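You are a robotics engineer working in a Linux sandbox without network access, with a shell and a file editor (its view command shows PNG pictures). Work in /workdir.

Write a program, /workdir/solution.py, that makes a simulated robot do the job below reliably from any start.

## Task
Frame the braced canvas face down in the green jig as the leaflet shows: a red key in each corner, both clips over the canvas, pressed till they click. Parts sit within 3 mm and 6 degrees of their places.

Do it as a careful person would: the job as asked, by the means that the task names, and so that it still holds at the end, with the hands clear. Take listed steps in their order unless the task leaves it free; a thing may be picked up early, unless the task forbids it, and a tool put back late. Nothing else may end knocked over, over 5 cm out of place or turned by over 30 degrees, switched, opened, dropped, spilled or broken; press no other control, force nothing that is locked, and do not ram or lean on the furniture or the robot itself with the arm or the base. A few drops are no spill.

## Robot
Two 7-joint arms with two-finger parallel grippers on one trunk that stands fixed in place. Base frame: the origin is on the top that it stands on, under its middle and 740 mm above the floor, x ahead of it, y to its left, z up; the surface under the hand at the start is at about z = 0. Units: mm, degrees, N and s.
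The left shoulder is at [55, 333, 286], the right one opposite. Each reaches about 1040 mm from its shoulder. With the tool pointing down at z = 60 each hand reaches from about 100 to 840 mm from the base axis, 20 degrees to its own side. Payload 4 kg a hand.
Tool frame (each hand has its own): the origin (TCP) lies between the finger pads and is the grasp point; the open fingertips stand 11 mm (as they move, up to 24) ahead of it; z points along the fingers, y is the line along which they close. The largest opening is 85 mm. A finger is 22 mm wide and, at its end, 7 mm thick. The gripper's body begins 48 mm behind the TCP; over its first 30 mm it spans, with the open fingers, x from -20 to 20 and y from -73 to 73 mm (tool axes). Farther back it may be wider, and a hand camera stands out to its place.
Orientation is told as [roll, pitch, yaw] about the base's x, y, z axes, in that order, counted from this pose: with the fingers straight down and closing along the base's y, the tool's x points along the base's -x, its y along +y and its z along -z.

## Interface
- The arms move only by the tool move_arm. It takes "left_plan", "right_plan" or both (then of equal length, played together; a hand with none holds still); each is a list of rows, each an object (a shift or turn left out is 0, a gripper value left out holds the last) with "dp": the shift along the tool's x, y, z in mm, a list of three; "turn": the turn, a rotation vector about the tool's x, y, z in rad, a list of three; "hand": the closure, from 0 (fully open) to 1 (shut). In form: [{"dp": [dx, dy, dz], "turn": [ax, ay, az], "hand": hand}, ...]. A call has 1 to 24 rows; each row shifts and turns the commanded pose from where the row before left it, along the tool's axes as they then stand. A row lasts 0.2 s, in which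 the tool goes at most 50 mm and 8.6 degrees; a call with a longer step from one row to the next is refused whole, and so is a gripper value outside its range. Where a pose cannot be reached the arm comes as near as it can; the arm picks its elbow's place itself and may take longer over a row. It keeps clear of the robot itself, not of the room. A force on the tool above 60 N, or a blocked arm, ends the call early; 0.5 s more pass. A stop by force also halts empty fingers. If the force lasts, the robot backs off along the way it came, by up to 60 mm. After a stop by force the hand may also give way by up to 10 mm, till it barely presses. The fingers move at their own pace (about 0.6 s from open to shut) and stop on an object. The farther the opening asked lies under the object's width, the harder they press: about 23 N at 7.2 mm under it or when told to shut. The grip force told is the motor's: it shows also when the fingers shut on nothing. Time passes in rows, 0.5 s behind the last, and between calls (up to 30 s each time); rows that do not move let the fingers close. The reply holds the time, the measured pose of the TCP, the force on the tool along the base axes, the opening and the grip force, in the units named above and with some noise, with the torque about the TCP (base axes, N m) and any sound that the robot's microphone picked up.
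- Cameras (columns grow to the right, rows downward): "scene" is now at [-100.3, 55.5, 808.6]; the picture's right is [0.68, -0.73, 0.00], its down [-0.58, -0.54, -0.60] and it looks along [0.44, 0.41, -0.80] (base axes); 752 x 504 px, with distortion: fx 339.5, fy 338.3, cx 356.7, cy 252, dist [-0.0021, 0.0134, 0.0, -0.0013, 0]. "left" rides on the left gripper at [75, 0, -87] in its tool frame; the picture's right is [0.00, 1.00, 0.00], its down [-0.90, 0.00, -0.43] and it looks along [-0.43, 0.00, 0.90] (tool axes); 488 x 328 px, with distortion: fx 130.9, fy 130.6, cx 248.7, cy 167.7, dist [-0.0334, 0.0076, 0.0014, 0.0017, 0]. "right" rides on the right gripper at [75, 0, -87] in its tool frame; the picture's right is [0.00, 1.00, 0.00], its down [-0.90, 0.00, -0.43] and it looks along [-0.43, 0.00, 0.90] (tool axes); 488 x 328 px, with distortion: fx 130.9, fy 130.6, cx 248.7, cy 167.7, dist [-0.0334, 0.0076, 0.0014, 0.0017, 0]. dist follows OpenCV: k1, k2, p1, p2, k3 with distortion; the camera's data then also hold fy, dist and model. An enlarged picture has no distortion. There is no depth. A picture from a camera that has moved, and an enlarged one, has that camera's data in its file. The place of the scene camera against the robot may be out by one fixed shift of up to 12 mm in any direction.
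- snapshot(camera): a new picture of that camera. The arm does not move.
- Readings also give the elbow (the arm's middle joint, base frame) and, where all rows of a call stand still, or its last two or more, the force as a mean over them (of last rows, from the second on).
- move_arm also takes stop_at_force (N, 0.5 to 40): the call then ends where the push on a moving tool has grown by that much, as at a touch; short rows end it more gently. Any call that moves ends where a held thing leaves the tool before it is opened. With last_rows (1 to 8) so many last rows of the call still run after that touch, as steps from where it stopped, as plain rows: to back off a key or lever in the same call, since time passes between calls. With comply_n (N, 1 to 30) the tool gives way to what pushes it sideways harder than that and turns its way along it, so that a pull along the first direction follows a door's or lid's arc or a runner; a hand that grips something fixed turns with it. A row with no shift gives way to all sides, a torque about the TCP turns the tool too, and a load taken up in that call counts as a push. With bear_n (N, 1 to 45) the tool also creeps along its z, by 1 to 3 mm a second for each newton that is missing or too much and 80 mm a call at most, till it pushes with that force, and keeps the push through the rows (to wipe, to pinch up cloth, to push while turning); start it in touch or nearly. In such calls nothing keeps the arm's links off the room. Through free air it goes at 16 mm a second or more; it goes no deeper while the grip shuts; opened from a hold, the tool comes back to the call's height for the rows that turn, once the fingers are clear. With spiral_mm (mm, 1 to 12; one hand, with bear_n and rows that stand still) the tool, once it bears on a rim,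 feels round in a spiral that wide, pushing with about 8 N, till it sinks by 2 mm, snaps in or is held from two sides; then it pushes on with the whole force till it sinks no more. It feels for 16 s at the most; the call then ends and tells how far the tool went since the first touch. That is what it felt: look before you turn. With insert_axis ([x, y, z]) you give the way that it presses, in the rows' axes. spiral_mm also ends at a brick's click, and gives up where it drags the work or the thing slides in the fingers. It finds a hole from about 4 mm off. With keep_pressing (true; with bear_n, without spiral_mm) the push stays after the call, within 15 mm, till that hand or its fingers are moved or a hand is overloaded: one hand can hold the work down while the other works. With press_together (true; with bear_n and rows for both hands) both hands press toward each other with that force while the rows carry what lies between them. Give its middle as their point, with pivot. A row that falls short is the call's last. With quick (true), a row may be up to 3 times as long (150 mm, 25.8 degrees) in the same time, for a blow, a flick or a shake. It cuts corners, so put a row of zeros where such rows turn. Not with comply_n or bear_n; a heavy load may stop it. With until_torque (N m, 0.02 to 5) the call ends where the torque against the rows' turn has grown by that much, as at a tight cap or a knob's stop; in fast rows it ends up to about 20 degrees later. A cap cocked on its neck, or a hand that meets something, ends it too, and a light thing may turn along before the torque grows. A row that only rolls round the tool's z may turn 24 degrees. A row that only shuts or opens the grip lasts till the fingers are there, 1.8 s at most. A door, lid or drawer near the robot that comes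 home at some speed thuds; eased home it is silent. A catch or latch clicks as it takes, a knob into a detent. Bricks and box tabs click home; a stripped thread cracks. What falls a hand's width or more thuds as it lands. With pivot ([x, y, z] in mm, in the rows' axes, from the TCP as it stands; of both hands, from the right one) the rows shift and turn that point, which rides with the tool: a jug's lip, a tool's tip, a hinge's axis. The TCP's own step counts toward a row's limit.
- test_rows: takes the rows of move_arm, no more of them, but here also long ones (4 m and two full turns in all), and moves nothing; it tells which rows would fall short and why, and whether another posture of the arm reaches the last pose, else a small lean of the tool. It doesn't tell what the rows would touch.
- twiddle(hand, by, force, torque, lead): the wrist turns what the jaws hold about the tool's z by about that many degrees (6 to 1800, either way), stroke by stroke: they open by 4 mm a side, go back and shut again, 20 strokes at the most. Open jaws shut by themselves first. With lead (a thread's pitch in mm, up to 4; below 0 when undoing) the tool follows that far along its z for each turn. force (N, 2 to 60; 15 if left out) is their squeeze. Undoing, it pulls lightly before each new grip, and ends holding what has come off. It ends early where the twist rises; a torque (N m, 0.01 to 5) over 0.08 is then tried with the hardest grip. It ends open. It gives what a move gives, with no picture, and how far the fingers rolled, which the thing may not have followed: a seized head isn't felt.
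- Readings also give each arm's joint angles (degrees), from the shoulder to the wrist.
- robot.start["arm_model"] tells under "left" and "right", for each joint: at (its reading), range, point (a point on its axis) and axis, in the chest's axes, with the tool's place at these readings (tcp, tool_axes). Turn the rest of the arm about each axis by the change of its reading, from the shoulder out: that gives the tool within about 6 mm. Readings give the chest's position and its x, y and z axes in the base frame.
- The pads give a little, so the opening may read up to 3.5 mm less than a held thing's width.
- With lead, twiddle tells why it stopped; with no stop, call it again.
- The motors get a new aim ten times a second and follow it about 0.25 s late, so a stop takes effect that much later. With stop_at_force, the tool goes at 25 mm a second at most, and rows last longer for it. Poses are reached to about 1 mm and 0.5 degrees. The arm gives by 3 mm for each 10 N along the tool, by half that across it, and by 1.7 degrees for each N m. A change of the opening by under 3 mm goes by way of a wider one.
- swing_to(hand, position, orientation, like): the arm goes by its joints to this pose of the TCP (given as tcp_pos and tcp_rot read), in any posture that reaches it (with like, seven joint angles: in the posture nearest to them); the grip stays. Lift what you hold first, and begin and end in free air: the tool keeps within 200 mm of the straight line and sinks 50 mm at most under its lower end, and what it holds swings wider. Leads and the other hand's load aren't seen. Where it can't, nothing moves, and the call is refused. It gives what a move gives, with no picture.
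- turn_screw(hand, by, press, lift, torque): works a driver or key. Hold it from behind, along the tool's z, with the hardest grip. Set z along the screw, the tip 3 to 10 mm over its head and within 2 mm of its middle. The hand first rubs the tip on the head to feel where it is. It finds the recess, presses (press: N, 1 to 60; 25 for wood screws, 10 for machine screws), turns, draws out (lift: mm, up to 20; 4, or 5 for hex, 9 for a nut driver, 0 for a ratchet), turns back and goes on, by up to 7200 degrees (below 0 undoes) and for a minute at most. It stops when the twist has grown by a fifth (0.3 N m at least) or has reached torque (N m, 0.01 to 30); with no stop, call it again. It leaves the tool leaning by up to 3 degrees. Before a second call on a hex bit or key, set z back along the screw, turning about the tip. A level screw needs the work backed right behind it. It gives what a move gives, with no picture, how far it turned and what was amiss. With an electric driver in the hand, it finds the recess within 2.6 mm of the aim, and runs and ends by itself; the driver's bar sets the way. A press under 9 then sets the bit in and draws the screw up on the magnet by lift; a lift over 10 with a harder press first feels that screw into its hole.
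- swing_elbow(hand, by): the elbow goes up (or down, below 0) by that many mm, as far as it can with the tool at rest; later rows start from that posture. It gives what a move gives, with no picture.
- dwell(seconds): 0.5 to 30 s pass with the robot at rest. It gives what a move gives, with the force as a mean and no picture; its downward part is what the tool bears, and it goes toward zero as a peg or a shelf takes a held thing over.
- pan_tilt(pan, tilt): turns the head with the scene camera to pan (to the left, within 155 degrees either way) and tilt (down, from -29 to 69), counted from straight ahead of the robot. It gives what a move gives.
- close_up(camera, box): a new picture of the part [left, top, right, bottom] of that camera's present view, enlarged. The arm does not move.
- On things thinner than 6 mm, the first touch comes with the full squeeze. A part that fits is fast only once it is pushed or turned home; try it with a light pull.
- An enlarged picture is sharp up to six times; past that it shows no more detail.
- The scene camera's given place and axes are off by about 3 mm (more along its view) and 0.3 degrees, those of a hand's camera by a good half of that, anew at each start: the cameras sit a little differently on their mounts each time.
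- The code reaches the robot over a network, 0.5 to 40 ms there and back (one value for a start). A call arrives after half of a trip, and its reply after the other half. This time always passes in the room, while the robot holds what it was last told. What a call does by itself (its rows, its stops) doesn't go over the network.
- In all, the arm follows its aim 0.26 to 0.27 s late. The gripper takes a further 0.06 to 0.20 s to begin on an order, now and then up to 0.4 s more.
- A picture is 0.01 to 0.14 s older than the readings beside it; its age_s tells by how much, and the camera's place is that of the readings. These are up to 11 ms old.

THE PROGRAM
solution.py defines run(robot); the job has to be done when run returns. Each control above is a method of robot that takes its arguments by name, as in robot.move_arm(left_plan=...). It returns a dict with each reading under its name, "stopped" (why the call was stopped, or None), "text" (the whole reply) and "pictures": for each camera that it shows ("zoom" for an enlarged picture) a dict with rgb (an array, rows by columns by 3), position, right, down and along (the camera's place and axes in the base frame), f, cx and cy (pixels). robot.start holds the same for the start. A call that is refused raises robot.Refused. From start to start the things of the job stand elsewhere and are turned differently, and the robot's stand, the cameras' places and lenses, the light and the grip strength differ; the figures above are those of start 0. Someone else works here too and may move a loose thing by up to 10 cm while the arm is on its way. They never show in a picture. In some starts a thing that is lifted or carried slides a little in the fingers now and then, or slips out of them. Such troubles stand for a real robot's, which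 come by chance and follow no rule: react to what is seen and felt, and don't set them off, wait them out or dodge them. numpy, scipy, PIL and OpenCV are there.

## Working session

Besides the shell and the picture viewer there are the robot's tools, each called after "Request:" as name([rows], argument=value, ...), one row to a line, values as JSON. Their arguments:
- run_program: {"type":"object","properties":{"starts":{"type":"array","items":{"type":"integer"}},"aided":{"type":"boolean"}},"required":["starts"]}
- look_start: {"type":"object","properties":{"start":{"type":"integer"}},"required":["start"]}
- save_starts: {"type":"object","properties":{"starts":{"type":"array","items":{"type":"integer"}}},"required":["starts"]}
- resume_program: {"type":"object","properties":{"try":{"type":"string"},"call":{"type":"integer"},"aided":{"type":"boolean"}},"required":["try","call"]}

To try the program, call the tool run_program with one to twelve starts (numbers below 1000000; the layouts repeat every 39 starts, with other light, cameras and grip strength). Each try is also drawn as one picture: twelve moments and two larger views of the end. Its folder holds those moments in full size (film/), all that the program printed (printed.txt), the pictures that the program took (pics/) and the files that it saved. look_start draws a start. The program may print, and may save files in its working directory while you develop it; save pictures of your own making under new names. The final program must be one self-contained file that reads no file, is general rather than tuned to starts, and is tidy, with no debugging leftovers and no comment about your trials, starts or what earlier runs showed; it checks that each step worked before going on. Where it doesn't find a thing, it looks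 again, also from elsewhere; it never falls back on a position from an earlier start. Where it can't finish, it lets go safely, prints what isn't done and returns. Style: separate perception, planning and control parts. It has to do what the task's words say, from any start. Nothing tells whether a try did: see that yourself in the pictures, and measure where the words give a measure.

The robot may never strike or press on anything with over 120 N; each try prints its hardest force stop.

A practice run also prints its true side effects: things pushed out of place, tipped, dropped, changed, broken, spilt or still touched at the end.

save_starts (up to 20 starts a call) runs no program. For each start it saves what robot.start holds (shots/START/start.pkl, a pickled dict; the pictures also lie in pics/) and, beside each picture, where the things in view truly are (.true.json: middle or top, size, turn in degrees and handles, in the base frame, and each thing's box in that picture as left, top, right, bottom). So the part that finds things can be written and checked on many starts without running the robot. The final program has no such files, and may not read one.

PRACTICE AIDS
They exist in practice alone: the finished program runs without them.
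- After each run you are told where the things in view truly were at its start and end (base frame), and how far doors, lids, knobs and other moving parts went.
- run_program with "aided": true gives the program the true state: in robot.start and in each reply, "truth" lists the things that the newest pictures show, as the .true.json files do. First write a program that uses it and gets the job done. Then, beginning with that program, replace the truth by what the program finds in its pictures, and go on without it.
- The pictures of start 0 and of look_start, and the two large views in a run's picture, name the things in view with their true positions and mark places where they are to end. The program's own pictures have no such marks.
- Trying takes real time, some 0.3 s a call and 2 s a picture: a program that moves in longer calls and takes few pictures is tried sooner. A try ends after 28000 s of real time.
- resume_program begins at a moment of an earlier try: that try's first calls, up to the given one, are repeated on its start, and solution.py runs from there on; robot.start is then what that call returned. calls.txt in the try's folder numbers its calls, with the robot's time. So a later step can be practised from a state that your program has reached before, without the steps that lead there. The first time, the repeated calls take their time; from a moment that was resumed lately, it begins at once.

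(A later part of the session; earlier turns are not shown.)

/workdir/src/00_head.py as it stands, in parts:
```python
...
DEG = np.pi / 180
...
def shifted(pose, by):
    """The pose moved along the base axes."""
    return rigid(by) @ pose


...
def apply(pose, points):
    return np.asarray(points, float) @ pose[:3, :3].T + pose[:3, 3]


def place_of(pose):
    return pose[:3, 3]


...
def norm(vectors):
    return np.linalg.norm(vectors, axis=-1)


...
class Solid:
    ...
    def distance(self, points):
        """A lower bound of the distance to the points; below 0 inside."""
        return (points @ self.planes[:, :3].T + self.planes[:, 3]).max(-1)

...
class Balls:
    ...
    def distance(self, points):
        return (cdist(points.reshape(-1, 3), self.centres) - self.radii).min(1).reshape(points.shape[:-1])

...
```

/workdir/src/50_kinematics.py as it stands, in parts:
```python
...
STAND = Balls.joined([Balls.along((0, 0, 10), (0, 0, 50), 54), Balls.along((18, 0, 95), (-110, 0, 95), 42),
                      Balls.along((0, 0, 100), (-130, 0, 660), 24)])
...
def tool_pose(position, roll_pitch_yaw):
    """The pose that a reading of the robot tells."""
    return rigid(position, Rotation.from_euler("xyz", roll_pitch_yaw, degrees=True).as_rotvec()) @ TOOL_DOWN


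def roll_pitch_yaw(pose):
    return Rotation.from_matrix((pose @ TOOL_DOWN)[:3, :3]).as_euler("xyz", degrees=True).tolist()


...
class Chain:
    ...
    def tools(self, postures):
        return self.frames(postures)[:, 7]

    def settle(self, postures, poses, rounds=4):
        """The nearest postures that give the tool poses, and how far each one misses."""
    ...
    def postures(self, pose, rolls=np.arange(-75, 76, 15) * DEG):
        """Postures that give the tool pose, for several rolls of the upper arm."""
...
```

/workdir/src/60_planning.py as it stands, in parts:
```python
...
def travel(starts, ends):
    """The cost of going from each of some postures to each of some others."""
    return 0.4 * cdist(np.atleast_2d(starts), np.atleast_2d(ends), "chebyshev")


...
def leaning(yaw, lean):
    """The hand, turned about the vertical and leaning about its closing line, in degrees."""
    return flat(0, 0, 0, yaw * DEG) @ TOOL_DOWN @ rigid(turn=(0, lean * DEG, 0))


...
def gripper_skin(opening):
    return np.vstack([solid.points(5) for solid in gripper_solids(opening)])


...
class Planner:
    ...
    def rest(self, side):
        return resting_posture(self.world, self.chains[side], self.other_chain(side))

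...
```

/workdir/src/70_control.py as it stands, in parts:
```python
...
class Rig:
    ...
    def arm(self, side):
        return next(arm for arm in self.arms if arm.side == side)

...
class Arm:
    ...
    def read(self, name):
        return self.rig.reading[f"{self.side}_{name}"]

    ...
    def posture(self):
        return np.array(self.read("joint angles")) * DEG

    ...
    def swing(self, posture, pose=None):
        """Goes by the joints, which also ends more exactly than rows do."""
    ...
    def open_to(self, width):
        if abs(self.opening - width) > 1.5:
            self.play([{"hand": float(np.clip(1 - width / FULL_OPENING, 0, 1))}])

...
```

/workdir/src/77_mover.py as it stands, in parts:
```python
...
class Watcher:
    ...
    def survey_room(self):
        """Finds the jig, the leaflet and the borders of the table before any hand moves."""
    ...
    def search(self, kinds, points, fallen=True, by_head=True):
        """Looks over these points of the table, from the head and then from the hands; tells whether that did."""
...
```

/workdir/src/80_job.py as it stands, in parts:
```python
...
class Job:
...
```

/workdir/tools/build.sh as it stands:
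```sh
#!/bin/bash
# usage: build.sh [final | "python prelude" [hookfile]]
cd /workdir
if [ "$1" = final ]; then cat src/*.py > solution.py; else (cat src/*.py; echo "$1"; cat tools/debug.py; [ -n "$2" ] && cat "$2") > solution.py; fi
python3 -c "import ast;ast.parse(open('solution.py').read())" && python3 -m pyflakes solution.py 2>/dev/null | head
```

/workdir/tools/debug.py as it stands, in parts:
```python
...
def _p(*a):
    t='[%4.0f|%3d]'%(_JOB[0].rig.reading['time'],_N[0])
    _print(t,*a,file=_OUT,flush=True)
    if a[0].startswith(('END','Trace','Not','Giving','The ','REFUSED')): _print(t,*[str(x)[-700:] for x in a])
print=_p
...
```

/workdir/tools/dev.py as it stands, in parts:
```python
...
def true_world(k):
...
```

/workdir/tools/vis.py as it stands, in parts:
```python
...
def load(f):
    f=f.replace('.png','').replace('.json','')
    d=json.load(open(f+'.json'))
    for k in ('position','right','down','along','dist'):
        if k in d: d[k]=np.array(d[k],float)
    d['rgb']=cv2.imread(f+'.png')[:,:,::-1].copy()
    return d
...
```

```bash
cd /workdir && cat tools/dev.py; head -30 tools/debug.py; ls tools; tail -60 runs/029_start42/calls.txt | head -20
```

```text
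import glob, pickle, json, time, sys
for f in sorted(glob.glob('/workdir/src/*.py')):
    exec(compile(open(f).read(), f, 'exec'))
MOUNTS=[STAND]+[Balls.along((60,y,0),(60,y,246),50) for y in (330,-330)]
np.set_printoptions(suppress=True,precision=2,linewidth=200)
def overlay(view, items, sc=2, gain=1.0):
    im=np.clip(view.rgb[:,:,::-1]*gain,0,255).astype(np.uint8)
    im=cv2.resize(im,None,fx=sc,fy=sc,interpolation=cv2.INTER_CUBIC)
    for shape,pose in items:
        e=EdgePoints(shape,pose,view,spacing=5)
        for p in e.pixels: cv2.circle(im,tuple(np.round((p+0.5)*sc-0.5).astype(int).tolist()),0 if sc<2 else 1,(255,255,0),-1)
    return im
def sheet(ims,cols,name='view/a.png'):
    h=max(i.shape[0] for i in ims); w=max(i.shape[1] for i in ims)
    ims=[cv2.copyMakeBorder(i,0,h-i.shape[0],0,w-i.shape[1],cv2.BORDER_CONSTANT) for i in ims]
    while len(ims)%cols: ims.append(ims[0]*0)
    cv2.imwrite('/workdir/'+name,np.vstack([np.hstack(ims[i:i+cols]) for i in range(0,len(ims),cols)]))
def tool_of(e):
    T=np.eye(4); T[:3,:3]=e['R']; T[:3,3]=e['p']; return T
KIND={'long frame moulding':'long moulding','short frame moulding':'short moulding','butterfly key':'key','braced canvas':'canvas','canvas clip':'clip'}
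def truth_pose(t):
    k=KIND[t['name']]; P=flat(t['centre'][0],t['centre'][1],0,t['yaw']*DEG)
    return P@flat(0,{'long moulding':-3.5,'short moulding':-3.5,'clip':-11.5}.get(k,0))
def truths(layout):
    out=[]
    for f in sorted(glob.glob('/workdir/shots/%d/pics/*.true.json'%layout)):
        for t in json.load(open(f))['things']:
            if t['name'] in KIND:
                P=truth_pose(t)
                if not any(k==KIND[t['name']] and norm(P[:3,3]-Q[:3,3])<5 for k,Q in out): out.append((KIND[t['name']],P))
    return out
def tiles(start):
    d=pickle.load(open('/workdir/runs/014_start%d/tiles.pkl'%start,'rb'))
    vs=[View(dict(rgb=e['rgb'],f=e['f'][0],fy=e['f'][1],cx=e['c'][0]+.5,cy=e['c'][1]+.5),e['pose'],[Balls(*e['occ'])]) for e in d['log']]
    return d,vs
def true_world(k):
    s=pickle.load(open('/workdir/shots/%d/start.pkl'%k,'rb')); JJ=pickle.load(open('/workdir/tools/jigs.pkl','rb'))
    w=World(MOUNTS); w.jig=JJ[k]; w.left,w.back,w.front=-600,445,-375
    x,y=w.jig[:2,3]; yaw=round(yaw_of(w.jig)/DEG/45)*45; w.jig=flat(round((x-45)/50)*50+45,round(y/50)*50,0,-np.pi/2) if yaw==-90 else flat(347,217,0,yaw*DEG)
    C={a:Chain(s['arm_model'][a],s['chest position']) for a in ('left','right')}
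    q={a:np.radians(s[a+'_joint angles']) for a in C}
    p=s['pictures']['scene']; v=View(p,camera_pose(p),[Balls.joined([C[a].body(q[a]) for a in C])])
    w.leaflet=find_leaflet(w.jig,v)
    w.parts=[Part(kk,SHAPES[kk],P) for kk,P in truths(k)+([('key',flat(60.1,405.2,0,47*DEG))] if k==3 else [])]
    return w,C,q
def load_log(run):
    return pickle.load(open(glob.glob('/workdir/runs/%s/log.pkl'%run)[0],'rb'))
def view_of(e):
    occ=[Balls(a,b) if t=='B' else Solid(a,b) for t,a,b in e['occ']]
    return View(dict(rgb=cv2.imdecode(e['png'],1),f=e['f'][0],fy=e['f'][1],cx=e['c'][0]+.5,cy=e['c'][1]+.5),e['pose'],occ)
def bright(rgb):
    g=200/max(np.percentile(rgb,97),1); return np.clip(rgb[:,:,::-1]*max(g,1),0,255).astype(np.uint8).copy()
NAMED={k+('' if i==0 else str(i)):s for k,l in LIES.items() for i,s in enumerate(l)}
NAME={s:k for k,s in NAMED.items()}
def world_of(e):
    w=World(MOUNTS); w.jig,w.leaflet=e['jig'],e['leaflet']; w.left,w.back,w.front=e.get('b',(-600,445,-375))
    w.parts=[Part(k.rstrip('1234'),NAMED[k],P,pl) for k,P,pl in e['parts']]
    return w

# ---------------- development wrapper (never part of the final program) ----------------
import sys, pickle, time as _time, traceback
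np.set_printoptions(suppress=True,precision=1,linewidth=200)
LOG=[]; _T0=_time.time(); _JOB=[None]
_OUT=open('trace.txt','w')
_print=print
_N=[0]
_NAME={s:k+('' if i==0 else str(i)) for k,l in LIES.items() for i,s in enumerate(l)}
def _p(*a):
    t='[%4.0f|%3d]'%(_JOB[0].rig.reading['time'],_N[0])
    _print(t,*a,file=_OUT,flush=True)
    if a[0].startswith(('END','Trace','Not','Giving','The ','REFUSED')): _print(t,*[str(x)[-700:] for x in a])
print=_p
def _xy(P): return '(%.1f %.1f %.1f|%.1f%s)'%(P[0,3],P[1,3],P[2,3],yaw_of(P)/DEG,' t%.0f'%(np.arccos(P[2,2])/DEG) if P[2,2]<0.9999 else '')
def _d(P): return '(%.1f %.1f %.1f|%.1f %.1f %.1f)'%(*P[:3,3],*(turn_of(P)/DEG))
def _wrap(cls,name,after=None,before=None):
    f=getattr(cls,name) if cls else globals()[name]
    def g(*a,**k):
        s=before(*a,**k) if before else None
        r=f(*a,**k)
        if after: after(r,s,*a,**k)
        return r
    if cls: setattr(cls,name,g)
    else: globals()[name]=g
_call0=Rig.call
def _call(rig,control,**k):
    try: r=_call0(rig,control,**k)
    except NoWay as e:
        _p('REFUSED',str(e)); _p('  from',[a.posture/DEG for a in rig.arms],{n:np.array(v) for n,v in k.items() if 'plan' not in n}); raise
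base.py
brief.sh
build.sh
debug.py
dev.py
ex1.py
ex2.py
hook_roll.py
jigs.pkl
kin.py
logmont.py
mech.py
mech_run.py
mont.py
plan_all.py
show.py
stress.py
vis.py
345 612.8 s move_arm
346 615.2 s move_arm
347 616.6 s move_arm
348 618.3 s move_arm
349 621.4 s swing_to
350 621.5 s close_up
351 624.8 s swing_to
352 624.8 s close_up
353 628.4 s move_arm
354 631.2 s move_arm
355 632.3 s move_arm
356 634.3 s move_arm
357 636.1 s swing_to
358 637.1 s move_arm
359 637.1 s close_up
360 638.9 s move_arm
361 641.2 s move_arm
362 642.4 s move_arm
363 644.2 s move_arm
364 646.1 s swing_to
```

```bash
cd /workdir && cat > /tmp/hook_probe.py <<'EOF'

def run(robot):
    job=Job(robot); rig=job.rig
    job.watcher.survey_room()
    L,R=rig.arms
    job.mover.rest(L)
    out=[]
    col=np.array([60,330,0.])
    def pose_at(d,th,z,yaw,lean): return shifted(leaning(yaw,lean),col+[d*np.cos(th*DEG),d*np.sin(th*DEG),z])
    def post(arm,P):
        ps=arm.chain.postures(P)
        if not len(ps): return None
        return ps[np.argmin(np.abs(ps-arm.posture).max(1)+0.5*np.abs(ps[:,2]))]
    th=-30
    for opening,yaw,lean,z in [(34,150,0,110),(0,150,0,110),(85,150,0,110),(34,150,0,60),(34,60,0,110),(0,60,0,110),(85,60,0,110),(34,-30,0,110),(34,150,-24,110),(34,150,-24,60)]:
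        R.open_to(opening)
        far=pose_at(230,th,z,yaw,lean); q=post(R,far)
        if q is None: _p('no posture',opening,yaw,lean); continue
        try: job.mover.travel(R,q)
        except Trouble as t: _p('cannot go',t); continue
        rows=[{"dp":((pose_at(223,th,z,yaw,lean)-far)[:3,3]@far[:3,:3]).tolist()}]*24
        r=robot.test_rows(right_plan=rows); _p('TEST',opening,yaw,lean,z,r['text'][:600].replace('\n',' | '))
        for d in range(60,230,3):
            P=pose_at(d,th,z,yaw,lean); qq=R.chain.settle(R.posture[None],P,10)[0][0]
            try: r=robot.swing_to(hand='right',position=place_of(P).tolist(),orientation=roll_pitch_yaw(P),like=(qq/DEG).tolist())
            except robot.Refused as e: last=str(e); continue
            rig.reading=r; R.aim=R.pose
            _p('ACCEPT',opening,yaw,lean,z,'d',d,r['stopped'],last); out.append((opening,yaw,lean,z,d,R.posture,L.posture)); break
        R.swing(q)
    pickle.dump(out,open('probe.pkl','wb'))
EOF
tools/build.sh "LIMIT=1400" /tmp/hook_probe.py
```

```text
(no output)
```

Request:
run_program(starts=[195])

```text
start 195: the program ran to its end; ended at 86 s after 229 calls; force stops 0; side effects: none; picture: runs/030_start195/film.png
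truly, at the start (base frame, mm): long frame moulding middle [237.0, 597.0, 15.0], turned -11.0 degrees; butterfly key middle [481.0, 654.0, 8.0], turned 114.0 degrees; short frame moulding middle [171.0, 206.0, 11.0], turned 172.0 degrees; butterfly key middle [323.0, 882.0, 8.0], turned -179.0 degrees; long frame moulding middle [503.0, 825.0, 15.0], turned -118.0 degrees; butterfly key middle [522.0, 615.0, 8.0], turned 102.0 degrees; short frame moulding middle [312.0, 133.0, 11.0], turned 178.0 degrees; butterfly key middle [454.0, 591.0, 8.0], turned -89.0 degrees; braced canvas middle [307.0, -17.0, 8.0], turned 165.0 degrees; canvas clip middle [339.0, 763.0, 8.0], turned 146.0 degrees; canvas clip middle [128.0, 690.0, 8.0], turned 46.0 degrees; square pot rim middle [230.0, -163.0, 9.0], turned -90.0 degrees; grooved post middle [264.0, -269.0, 79.0], turned 180.0 degrees; grooved post middle [206.0, -269.0, 79.0], turned 180.0 degrees; picture frame leaflet middle [605.0, 367.0, 133.0], turned -88.0 degrees; grooved post middle [264.0, -327.0, 79.0], turned 180.0 degrees
truly, at the end (base frame, mm): long frame moulding middle [237.0, 597.0, 15.0], turned -11.0 degrees; butterfly key middle [481.0, 654.0, 8.0], turned 114.0 degrees; short frame moulding middle [171.0, 206.0, 11.0], turned 172.0 degrees; butterfly key middle [323.0, 882.0, 8.0], turned -179.0 degrees; long frame moulding middle [503.0, 825.0, 15.0], turned -118.0 degrees; butterfly key middle [522.0, 615.0, 8.0], turned 102.0 degrees; short frame moulding middle [312.0, 133.0, 11.0], turned 178.0 degrees; butterfly key middle [454.0, 591.0, 8.0], turned -89.0 degrees; braced canvas middle [307.0, -17.0, 8.0], turned 165.0 degrees; canvas clip middle [339.0, 763.0, 8.0], turned 146.0 degrees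; canvas clip middle [128.0, 690.0, 8.0], turned 46.0 degrees; picture frame leaflet middle [605.0, 367.0, 133.0], turned -88.0 degrees; square pot rim middle [230.0, -163.0, 9.0], turned -90.0 degrees
```

```bash
cd /workdir && cut -c1-700 runs/030_start195/trace.txt
```

```text
[   0|  2] room (300.2 396.3 0.0|-89.8) leaf (520.0 362.0 0.0|-87.4) -596 448 -376 dz 1.8
[  19|  5] TEST 34 150 0 110 right hand would fall short: row 18, 19, 20, 21, 22, 23, 24 (row 18: the arm would meet the robot's body; short by 7.0 mm and 0.0 degrees; no clear posture reaches the last pose from here)
[  21|  5] ACCEPT 34 150 0 110 d 114 None it found no way there; nothing moved
[  24|  8] TEST 0 150 0 110 right hand would fall short: row 18, 19, 20, 21, 22, 23, 24 (row 18: the arm would meet the robot's body; short by 7.0 mm and 0.0 degrees; no clear posture reaches the last pose from here)
[  26|  8] ACCEPT 0 150 0 110 d 114 None it found no way there; nothing moved
[  29| 11] TEST 85 150 0 110 right hand would fall short: row 18, 19, 20, 21, 22, 23, 24 (row 18: the arm would meet the robot's body; short by 7.0 mm and 0.0 degrees; no clear posture reaches the last pose from here; it does with the tool turned by [15.0, 26.0, 0.0] degrees about the base axes)
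[  31| 11] ACCEPT 85 150 0 110 d 114 None it found no way there; nothing moved
[  35| 14] TEST 34 150 0 60 right hand would fall short: row 18, 19, 20, 21, 22, 23, 24 (row 18: the arm would meet the other arm; short by 7.0 mm and 0.0 degrees; no clear posture reaches the last pose from here)
[  36| 14] ACCEPT 34 150 0 60 d 111 None it found no way there; nothing moved
[  43| 16] TEST 34 60 0 110 right hand would fall short: row 16, 17, 18, 19, 20, 21, 22, 23, 24 (row 16: the arm would meet the robot's body; short by 6.0 mm and 0.0 degrees; no clear posture reaches the last pose from here)
[  44| 16] ACCEPT 34 60 0 110 d 123 None it found no way there; nothing moved
[  48| 19] TEST 0 60 0 110 right hand would fall short: row 17, 18, 19, 20, 21, 22, 23, 24 (row 17: the arm would meet the robot's body; short by 7.0 mm and 0.0 degrees; no clear posture reaches the last pose from here)
[  49| 19] ACCEPT 0 60 0 110 d 120 None it found no way there; nothing moved
[  53| 22] TEST 85 60 0 110 right hand would fall short: row 15, 16, 17, 18, 19, 20, 21, 22, 23, 24 (row 15: the arm would meet the robot's body; short by 7.0 mm and 0.0 degrees; no clear posture reaches the last pose from here)
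[  54| 22] ACCEPT 85 60 0 110 d 132 None it found no way there; nothing moved
[  69| 26] TEST 34 -30 0 110 right hand would fall short: row 12, 13, 14, 15, 16, 17, 18, 19, 20, 21, 22, 23, 24 (row 12: the arm would meet the robot's body; short by 7.0 mm and 0.0 degrees; no clear posture reaches the last pose from here)
[  71| 26] ACCEPT 34 -30 0 110 d 156 None it found no way there; nothing moved
[  79| 28] TEST 34 150 -24 110 right hand would fall short: row 23, 24 (row 23: the arm would meet the other arm; short by 5.0 mm and 0.0 degrees; no clear posture reaches the last pose from here)
[  81| 28] ACCEPT 34 150 -24 110 d 75 None it found no way there; nothing moved
[  83| 30] TEST 34 150 -24 60 right hand would fall short: row 23, 24 (row 23: the arm would meet the robot's body; short by 5.0 mm and 0.0 degrees; no clear posture reaches the last pose from here)
[  85| 30] ACCEPT 34 150 -24 60 d 75 None it found no way there; nothing moved
```

```bash
cd /workdir && cat > /tmp/a.py <<'EOF'
exec(open('/workdir/tools/dev.py').read())
w,C,q=true_world(0)
def dist(side,post,opening):
    T=C[side].tools(post)[0]; pts=apply(T,gripper_skin(opening)); d=norm(pts[:,:2]-C['left'].shoulder[:2]); i=d.argmin()
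    return d[i],pts[i,2],gripper_skin(opening)[i]
print(C['left'].shoulder)
for o,yaw,lean,z,d,R,L in pickle.load(open('runs/030_start195/probe.pkl','rb')):
    print(o,yaw,lean,z,d,'%.1f z %.0f'%dist('right',R,o)[:2],dist('right',R,o)[2])
for run in ('029_start42','029_start159','029_start173','027_start42'):
  print(run); seen=set()
  for l in open('runs/%s/trace.txt'%run):
    if 'from [array' in l and 'like' in l:
        A=[np.array(eval(x)) for x in re.findall(r'array\((\[[^\]]*\])\)',l)]
        side=re.search(r"array\('(\w+)'",l).group(1)
        fr=A[0 if side=='left' else 1]*DEG; like=A[-1]*DEG
        T=tool_pose(A[2],A[3]); like=C[side].settle(like[None],T)[0][0]
        s='%s from %.1f  to %.1f z %.0f %s'%(side,dist(side,fr,30)[0],*dist(side,like,30)[:2],dist(side,like,30)[2].round())
        if s not in seen and len(seen)<22: print(l[:10],s,A[2],A[3]); seen.add(s)
EOF
timeout 300 python3 /tmp/a.py
```

```text
[ 59.8 329.9 285.8]
34 150 0 110 114 76.0 z 252 [ -38.    0. -142.]
0 150 0 110 114 75.7 z 251 [ -38.    0. -142.]
85 150 0 110 114 75.7 z 252 [ -38.    0. -142.]
34 150 0 60 111 72.3 z 201 [ -38.    0. -142.]
34 60 0 110 123 54.1 z 194 [  0.    68.83 -85.  ]
0 60 0 110 120 54.0 z 195 [  0.  66. -85.]
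85 60 0 110 132 55.0 z 156 [  0.    76.5  -45.86]
34 -30 0 110 156 118.8 z 171 [ 38.   0. -62.]
34 150 -24 110 75 57.9 z 94 [-11.   -17.    22.95]
34 150 -24 60 75 57.4 z 44 [-11.   -17.    22.95]
029_start42
[ 666|382] right from 447.5  to 54.8 z 90 [-11.  22.  23.] [135.6 350.2 107.1] [ -0.  -24.  176.1]
[ 670|383] right from 105.0  to 54.8 z 90 [-11.  22.  23.] [135.6 350.2 107.1] [ -0.  -24.  176.1]
[ 671|384] right from 88.3  to 54.8 z 90 [-11.  22.  23.] [135.6 350.2 107.1] [ -0.  -24.  176.1]
[ 673|385] right from 72.1  to 54.8 z 90 [-11.  22.  23.] [135.6 350.2 107.1] [ -0.  -24.  176.1]
[ 674|386] right from 66.5  to 54.8 z 90 [-11.  22.  23.] [135.6 350.2 107.1] [ -0.  -24.  176.1]
[ 674|386] right from 66.5  to 55.5 z 91 [-11.  22.  23.] [136.3 349.6 107.6] [  0.  -24.  176.2]
[ 674|386] right from 66.5  to 57.6 z 89 [-11.  22.  23.] [138.2 348.4 106. ] [ -0.  -24.1 176.5]
[ 678|387] right from 63.8  to 54.8 z 90 [-11.  22.  23.] [135.6 350.2 107.1] [ -0.  -24.  176.1]
[ 679|388] right from 62.4  to 54.8 z 90 [-11.  22.  23.] [135.6 350.2 107.1] [ -0.  -24.  176.1]
[ 681|389] right from 60.7  to 54.8 z 90 [-11.  22.  23.] [135.6 350.2 107.1] [ -0.  -24.  176.1]
[ 681|389] right from 60.7  to 57.1 z 87 [-11.  15.  23.] [137.3 344.  103.7] [  1.1 -24.  176.1]
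[ 681|389] right from 60.7  to 55.9 z 88 [-11.  15.  23.] [135.6 341.2 105.2] [  1.1 -23.6 177.4]
[ 683|390] right from 60.1  to 54.8 z 90 [-11.  22.  23.] [135.6 350.2 107.1] [ -0.  -24.  176.1]
[ 683|390] right from 60.1  to 55.4 z 86 [-11.  15.  23.] [134.7 339.5 102.7] [  1.5 -23.5 177.9]
[ 683|390] right from 60.1  to 56.8 z 81 [-11.  15.  23.] [136.4 337.   97.3] [  2.7 -24.1 176.1]
[ 686|391] right from 59.5  to 54.8 z 90 [-11.  22.  23.] [135.6 350.2 107.1] [ -0.  -24.  176.1]
[ 688|392] right from 59.9  to 54.8 z 90 [-11.  22.  23.] [135.6 350.2 107.1] [ -0.  -24.  176.1]
[ 691|393] right from 60.3  to 54.8 z 90 [-11.  22.  23.] [135.6 350.2 107.1] [ -0.  -24.  176.1]
[ 691|393] right from 60.3  to 58.6 z 85 [-11.  22.  23.] [139.7 346.5 101.5] [  1.1 -24.3 174.7]
[ 694|394] right from 59.0  to 54.8 z 90 [-11.  22.  23.] [135.6 350.2 107.1] [ -0.  -24.  176.1]
[ 699|395] right from 83.3  to 54.8 z 90 [-11.  22.  23.] [135.6 350.2 107.1] [ -0.  -24.  176.1]
[ 699|395] right from 83.3  to 57.0 z 80 [-11.  15.  23.] [134.7 340.8  98. ] [  1.9 -18.9 179. ]
029_start159
[ 529|291] left from 46.7  to 92.5 z 130 [ 8. 30. 16.] [178.2 283.6 127.6] [32.8 -4.2 62.3]
[ 659|372] right from 447.0  to 54.7 z 90 [-11.  22.  23.] [135.4 351.6 107.1] [ -0.  -24.  176.3]
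[ 663|373] right from 149.3  to 54.7 z 90 [-11.  22.  23.] [135.4 351.6 107.1] [ -0.  -24.  176.3]
[ 665|374] right from 78.3  to 54.7 z 90 [-11.  22.  23.] [135.4 351.6 107.1] [ -0.  -24.  176.3]
[ 665|374] right from 78.3  to 56.1 z 92 [-11.  22.  23.] [136.7 351.2 108.8] [ -0.1 -23.9 176.5]
[ 665|374] right from 78.3  to 56.7 z 91 [-11.  22.  23.] [137.3 350.7 108.3] [ -0.1 -23.9 176.5]
[ 668|375] right from 64.5  to 54.7 z 90 [-11.  22.  23.] [135.4 351.6 107.1] [ -0.  -24.  176.3]
[ 669|376] right from 62.6  to 54.7 z 90 [-11.  22.  23.] [135.4 351.6 107.1] [ -0.  -24.  176.3]
[ 669|376] right from 62.6  to 54.7 z 89 [-11.  22.  23.] [135.4 349.6 106. ] [  0.4 -24.  176.3]
[ 669|376] right from 62.6  to 58.8 z 94 [-11.  22.  23.] [138.7 345.7 111. ] [  0.3 -23.6 177.5]
[ 669|376] right from 62.6  to 55.1 z 91 [-11.  22.  23.] [135.6 350.  107.9] [  0.1 -23.9 176.7]
[ 672|377] right from 59.2  to 54.7 z 90 [-11.  22.  23.] [135.4 351.6 107.1] [ -0.  -24.  176.3]
[ 672|377] right from 59.2  to 55.9 z 84 [-11.  15.  23.] [135.5 338.3 100.1] [  2.4 -23.9 176.6]
[ 672|377] right from 59.2  to 57.5 z 93 [-11.  15.  23.] [137.3 345.2 110.1] [  0.3 -23.7 177.8]
[ 676|378] right from 62.1  to 54.7 z 90 [-11.  22.  23.] [135.4 351.6 107.1] [ -0.  -24.  176.3]
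[ 676|378] right from 62.1  to 56.8 z 111 [-11.  22.  23.] [136.6 356.5 129. ] [ -1.9 -23.5 178.2]
[ 676|378] right from 62.1  to 54.9 z 94 [-11.  15.  23.] [134.9 344.2 110.8] [  1.4 -24.  177. ]
[ 679|379] right from 65.5  to 54.7 z 90 [-11.  22.  23.] [135.4 351.6 107.1] [ -0.  -24.  176.3]
[ 679|379] right from 65.5  to 55.5 z 82 [-11.  15.  23.] [134.9 334.5  98. ] [  4.1 -24.3 174.9]
[ 679|379] right from 65.5  to 56.9 z 80 [-11.  15.  23.] [137.5 340.1  96. ] [  3.2 -24.6 174.2]
[ 681|380] right from 60.2  to 54.7 z 90 [-11.  22.  23.] [135.4 351.6 107.1] [ -0.  -24.  176.3]
[ 685|381] right from 82.6  to 54.7 z 90 [-11.  22.  23.] [135.4 351.6 107.1] [ -0.  -24.  176.3]
029_start173
[ 485|319] left from 59.9  to 58.5 z 100 [  8. -30.  16.] [114.9 403.5 104.9] [ 0.  48.   5.8]
[ 485|319] left from 59.9  to 58.2 z 97 [  8. -30.  16.] [115.2 402.8 101.4] [-0.3 48.2  5.7]
[ 485|319] left from 59.9  to 58.3 z 99 [  8. -30.  16.] [114.8 403.4 104. ] [-0.1 48.1  5.8]
[ 485|319] left from 59.9  to 58.6 z 99 [  8. -30.  16.] [115.  403.6 104.4] [ 0.  48.   5.8]
[ 493|320] left from 59.9  to 58.1 z 100 [  8. -30.  16.] [114.5 403.4 104.7] [-0.1 48.1  5.8]
[ 493|320] left from 59.9  to 59.6 z 97 [  8. -30.  16.] [116.1 403.9 101.5] [-0.1 48.1  5.7]
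[ 493|320] left from 59.9  to 56.1 z 87 [ 11. -22.  23.] [122.3 393.   94.7] [ 0.3 46.5  8.9]
[ 504|321] left from 64.9  to 58.5 z 100 [  8. -30.  16.] [114.9 403.5 104.9] [ 0.  48.   5.8]
[ 506|322] left from 59.8  to 58.5 z 100 [  8. -30.  16.] [114.9 403.5 104.9] [ 0.  48.   5.8]
[ 512|323] left from 62.7  to 58.5 z 100 [  8. -30.  16.] [114.9 403.5 104.9] [ 0.  48.   5.8]
[ 513|324] left from 60.9  to 58.5 z 100 [  8. -30.  16.] [114.9 403.5 104.9] [ 0.  48.   5.8]
[ 513|324] left from 60.9  to 59.2 z 101 [  8. -30.  16.] [116.4 403.7 102.1] [ 0.  60.   5.8]
[ 520|325] left from 59.8  to 59.2 z 101 [  8. -30.  16.] [116.4 403.7 102.1] [ 0.  60.   5.8]
[ 520|325] left from 59.8  to 59.4 z 101 [  8. -30.  16.] [116.1 404.3 102.7] [ 0.1 59.   5.8]
[ 526|326] left from 61.1  to 59.2 z 101 [  8. -30.  16.] [116.4 403.7 102.1] [ 0.  60.   5.8]
[ 527|327] left from 60.1  to 59.2 z 101 [  8. -30.  16.] [116.4 403.7 102.1] [ 0.  60.   5.8]
[ 527|327] left from 60.1  to 58.8 z 101 [ 11. -22.  23.] [116.9 402.7 102.4] [-0.8 60.4  5.8]
[ 533|328] left from 61.7  to 59.2 z 101 [  8. -30.  16.] [116.4 403.7 102.1] [ 0.  60.   5.8]
[ 534|329] left from 60.3  to 59.2 z 101 [  8. -30.  16.] [116.4 403.7 102.1] [ 0.  60.   5.8]
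[ 541|330] left from 59.3  to 59.2 z 101 [  8. -30.  16.] [116.4 403.7 102.1] [ 0.  60.   5.8]
[ 542|331] left from 59.4  to 59.2 z 101 [  8. -30.  16.] [116.4 403.7 102.1] [ 0.  60.   5.8]
[ 542|331] left from 59.4  to 59.4 z 102 [  8. -30.  16.] [115.9 404.4 103.8] [ 0.5 60.2  6.5]
027_start42
[ 478|251] left from 58.6  to 45.5 z 113 [ 8. 30. 16.] [ 45.3 408.6 114.5] [ -0.  60. 167.]
[ 479|252] left from 66.0  to 45.5 z 113 [ 8. 30. 16.] [ 45.3 408.6 114.5] [ -0.  60. 167.]
[ 480|253] left from 64.3  to 45.5 z 113 [ 8. 30. 16.] [ 45.3 408.6 114.5] [ -0.  60. 167.]
[ 495|254] left from 68.8  to 45.5 z 113 [ 8. 30. 16.] [ 45.3 408.6 114.5] [ -0.  60. 167.]
[ 496|255] left from 61.0  to 45.5 z 113 [ 8. 30. 16.] [ 45.3 408.6 114.5] [ -0.  60. 167.]
[ 512|256] left from 68.9  to 45.5 z 113 [ 8. 30. 16.] [ 45.3 408.6 114.5] [ -0.  60. 167.]
[ 513|257] left from 61.1  to 45.5 z 113 [ 8. 30. 16.] [ 45.3 408.6 114.5] [ -0.  60. 167.]
[ 525|258] left from 58.2  to 45.5 z 113 [ 8. 30. 16.] [ 45.3 408.6 114.5] [ -0.  60. 167.]
[ 526|259] left from 65.9  to 45.5 z 113 [ 8. 30. 16.] [ 45.3 408.6 114.5] [ -0.  60. 167.]
[ 538|260] left from 62.4  to 45.5 z 113 [ 8. 30. 16.] [ 45.3 408.6 114.5] [ -0.  60. 167.]
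[ 539|261] left from 62.9  to 45.5 z 113 [ 8. 30. 16.] [ 45.3 408.6 114.5] [ -0.  60. 167.]
[ 552|262] left from 61.2  to 45.5 z 113 [ 8. 30. 16.] [ 45.3 408.6 114.5] [ -0.  60. 167.]
[ 553|263] left from 59.6  to 45.5 z 113 [ 8. 30. 16.] [ 45.3 408.6 114.5] [ -0.  60. 167.]
[ 567|264] left from 59.8  to 45.5 z 113 [ 8. 30. 16.] [ 45.3 408.6 114.5] [ -0.  60. 167.]
[ 582|266] left from 76.8  to 45.5 z 113 [ 8. 30. 16.] [ 45.3 408.6 114.5] [ -0.  60. 167.]
[ 583|267] left from 60.0  to 45.5 z 113 [ 8. 30. 16.] [ 45.3 408.6 114.5] [ -0.  60. 167.]
[ 597|268] left from 59.2  to 45.5 z 113 [ 8. 30. 16.] [ 45.3 408.6 114.5] [ -0.  60. 167.]
[ 598|269] left from 62.7  to 45.5 z 113 [ 8. 30. 16.] [ 45.3 408.6 114.5] [ -0.  60. 167.]
[ 615|270] left from 64.2  to 45.5 z 113 [ 8. 30. 16.] [ 45.3 408.6 114.5] [ -0.  60. 167.]
[ 616|271] left from 61.8  to 45.5 z 113 [ 8. 30. 16.] [ 45.3 408.6 114.5] [ -0.  60. 167.]
[ 632|272] left from 59.5  to 45.5 z 113 [ 8. 30. 16.] [ 45.3 408.6 114.5] [ -0.  60. 167.]
[ 633|273] left from 69.4  to 45.5 z 113 [ 8. 30. 16.] [ 45.3 408.6 114.5] [ -0.  60. 167.]
```

```bash
cd /workdir && cat > /tmp/hook_probe.py <<'EOF'

def run(robot):
    job=Job(robot); rig=job.rig
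    job.watcher.survey_room()
    L,R=rig.arms
    job.mover.rest(L)
    def post(arm,P):
        ps=arm.chain.postures(P)
        if not len(ps): return None
        return ps[np.argmin(np.abs(ps-arm.posture).max(1)+0.5*np.abs(ps[:,2]))]
    R.open_to(30)
    for col,ths in (((0,0,0),(40,0,-40,-70)),((60,330,0),(-80,-50,-20,10))):
      for th in ths:
        def pose_at(d,z,lean): return shifted(leaning(th+180,lean),np.array(col)+[d*np.cos(th*DEG),d*np.sin(th*DEG),z])
        for lean in (-36,):
          far=pose_at(190,110,lean); q=post(R,far)
          if q is None: _p('no posture',th); continue
          try: job.mover.travel(R,q)
          except Trouble as t: _p('cannot go',th,t); continue
          for z in (100,60,20):
            def dp(v): return {"dp":(np.array(v)@far[:3,:3]).tolist()}
            P0=pose_at(100,z,lean); step=(pose_at(98,z,lean)-P0)[:3,3]
            rows=[dp(place_of(P0)-place_of(R.aim))]+[dp(step)]*23
            t=robot.test_rows(right_plan=rows)['text']
            m=re.search(r'\(row (\d+): ([^;]*)',t)
            if m:
                P=pose_at(100-2*(int(m.group(1))-1),z,lean); pts=apply(P,gripper_skin(30)); d=norm(pts[:,:2]-np.array(col)[:2])
                _p('LIM',col,th,z,'row',m.group(1),m.group(2),'axis %.1f'%d.min(),'stand %.1f'%STAND.distance(pts).min())
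            else: _p('free',col,th,z,t[:80])
EOF
tools/build.sh "LIMIT=1400" /tmp/hook_probe.py; grep -v "from \[array" runs/029_start173/trace.txt | grep "PLAN\|Setback: [^s]" | cut -c1-150 | head -20
```

```text
[  56| 35] PLAN long moulding left (262.0 150.9 0.0|-8.7) -> 0 (213.5 -50.4 12.0|-90.2) lean 0 gc 0.0 open 52 cost 1.2 1.1s
[  85| 56] PLAN long moulding left (274.8 226.3 0.0|-0.6) -> 1 (376.5 -50.8 12.0|89.8) lean -12 gc 0.7 open 52 cost 2.0 1.1s
[ 114| 75] PLAN short moulding left (112.1 -184.4 0.0|-42.4) -> 1 (294.6 -157.5 12.0|-0.2) lean 0 gc 0.0 open 52 cost 0.8 0.8s
[ 141| 97] PLAN short moulding left (289.9 -323.9 0.0|-175.6) -> 0 (295.3 56.3 12.0|179.8) lean 0 gc 0.0 open 52 cost 1.1 0.4s
[ 154|110] PLAN short moulding left (294.7 -328.7 0.0|176.1) -> 0 (295.3 56.3 12.0|179.8) lean 0 gc 0.0 open 52 cost 1.0 0.4s
[ 192|133] PLAN key left (574.9 193.6 0.0|-20.5) -> 1 (377.1 55.8 18.5|-45.4) lean 0 gc 0.0 open 40 cost 0.7 2.4s
[ 224|155] PLAN key left (406.8 418.2 0.0|3.3) -> 0 (376.1 -157.6 18.5|-135.1) lean 0 gc 0.0 open 40 cost 1.3 1.8s
[ 255|176] PLAN key right (35.0 135.9 0.0|81.7) -> 2 (213.5 56.9 18.5|44.8) lean 0 gc 0.0 open 40 cost 1.7 0.8s
[ 281|192] PLAN key right (35.0 135.9 0.0|81.7) -> 2 (213.5 56.9 18.5|44.8) lean 0 gc 0.0 open 40 cost 0.5 0.8s
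[ 311|213] PLAN key right (79.1 34.6 0.0|8.7) -> 3 (213.2 -157.2 18.5|135.1) lean -12 gc 3.2 open 30 cost 5.8 0.9s
[ 345|237] PLAN canvas right (320.1 -452.8 0.0|5.8) -> 0 (294.5 -50.5 18.5|90.0) lean 0 gc 0.0 open 36 cost 1.1 0.7s
[ 359|252] PLAN canvas right (321.0 -454.5 0.0|5.8) -> 0 (294.5 -50.5 18.5|90.0) lean 0 gc 0.0 open 36 cost 0.7 0.7s
[ 361|253] PLAN canvas right (321.0 -454.5 0.0|5.8) -> 0 (294.5 -50.5 18.5|90.0) lean 0 gc 0.0 open 36 cost 1.0 0.7s
[ 386|279] PLAN clip right (264.5 372.6 0.0|66.4) -> 1 (373.5 -51.1 34.0|89.9) lean 12 gc 1.2 open 34 cost 2.3 2.5s
[ 416|295] PLAN clip right (173.3 442.0 0.0|-113.2) -> 0 (216.1 -49.7 34.0|-89.9) lean -24 gc 2.3 open 34 cost 4.7 1.1s
[ 438|302] Setback: the fingers closed to 0 mm at a clip
[ 440|303] PLAN clip right (173.2 441.8 0.0|-112.1) -> 0 (216.1 -49.7 34.0|-89.9) lean -24 gc 2.3 open 34 cost 3.6 1.1s
[ 442|305] Setback: a clip is not where it was seen
[ 442|308] PLAN clip left (106.0 402.5 0.0|-114.5) -> None (122.8 -110.1 0.0|89.8) lean 48 gc 7.0 open 34 cost 11.1 3.7s
[ 472|313] PLAN clip left (105.1 402.5 0.0|-114.2) -> None (122.8 -110.1 0.0|89.8) lean 48 gc 7.0 open 34 cost 9.3 4.0s
```

Request:
run_program(starts=[195])

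```text
start 195: the program ran to its end; ended at 33 s after 28 calls; force stops 0; side effects: none; picture: runs/031_start195/film.png
truly, at the start (base frame, mm): long frame moulding middle [237.0, 597.0, 15.0], turned -11.0 degrees; butterfly key middle [481.0, 654.0, 8.0], turned 114.0 degrees; short frame moulding middle [171.0, 206.0, 11.0], turned 172.0 degrees; butterfly key middle [323.0, 882.0, 8.0], turned -179.0 degrees; long frame moulding middle [503.0, 825.0, 15.0], turned -118.0 degrees; butterfly key middle [522.0, 615.0, 8.0], turned 102.0 degrees; short frame moulding middle [312.0, 133.0, 11.0], turned 178.0 degrees; butterfly key middle [454.0, 591.0, 8.0], turned -89.0 degrees; braced canvas middle [307.0, -17.0, 8.0], turned 165.0 degrees; canvas clip middle [339.0, 763.0, 8.0], turned 146.0 degrees; canvas clip middle [128.0, 690.0, 8.0], turned 46.0 degrees; square pot rim middle [230.0, -163.0, 9.0], turned -90.0 degrees; grooved post middle [264.0, -269.0, 79.0], turned 180.0 degrees; grooved post middle [206.0, -269.0, 79.0], turned 180.0 degrees; picture frame leaflet middle [605.0, 367.0, 133.0], turned -88.0 degrees; grooved post middle [264.0, -327.0, 79.0], turned 180.0 degrees
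truly, at the end (base frame, mm): long frame moulding middle [237.0, 597.0, 15.0], turned -11.0 degrees; butterfly key middle [481.0, 654.0, 8.0], turned 114.0 degrees; short frame moulding middle [171.0, 206.0, 11.0], turned 172.0 degrees; butterfly key middle [323.0, 882.0, 8.0], turned -179.0 degrees; long frame moulding middle [503.0, 825.0, 15.0], turned -118.0 degrees; butterfly key middle [522.0, 615.0, 8.0], turned 102.0 degrees; short frame moulding middle [312.0, 133.0, 11.0], turned 178.0 degrees; butterfly key middle [454.0, 591.0, 8.0], turned -89.0 degrees; braced canvas middle [307.0, -17.0, 8.0], turned 165.0 degrees; canvas clip middle [339.0, 763.0, 8.0], turned 146.0 degrees; canvas clip middle [128.0, 690.0, 8.0], turned 46.0 degrees; picture frame leaflet middle [605.0, 367.0, 133.0], turned -88.0 degrees; square pot rim middle [230.0, -163.0, 9.0], turned -90.0 degrees
```

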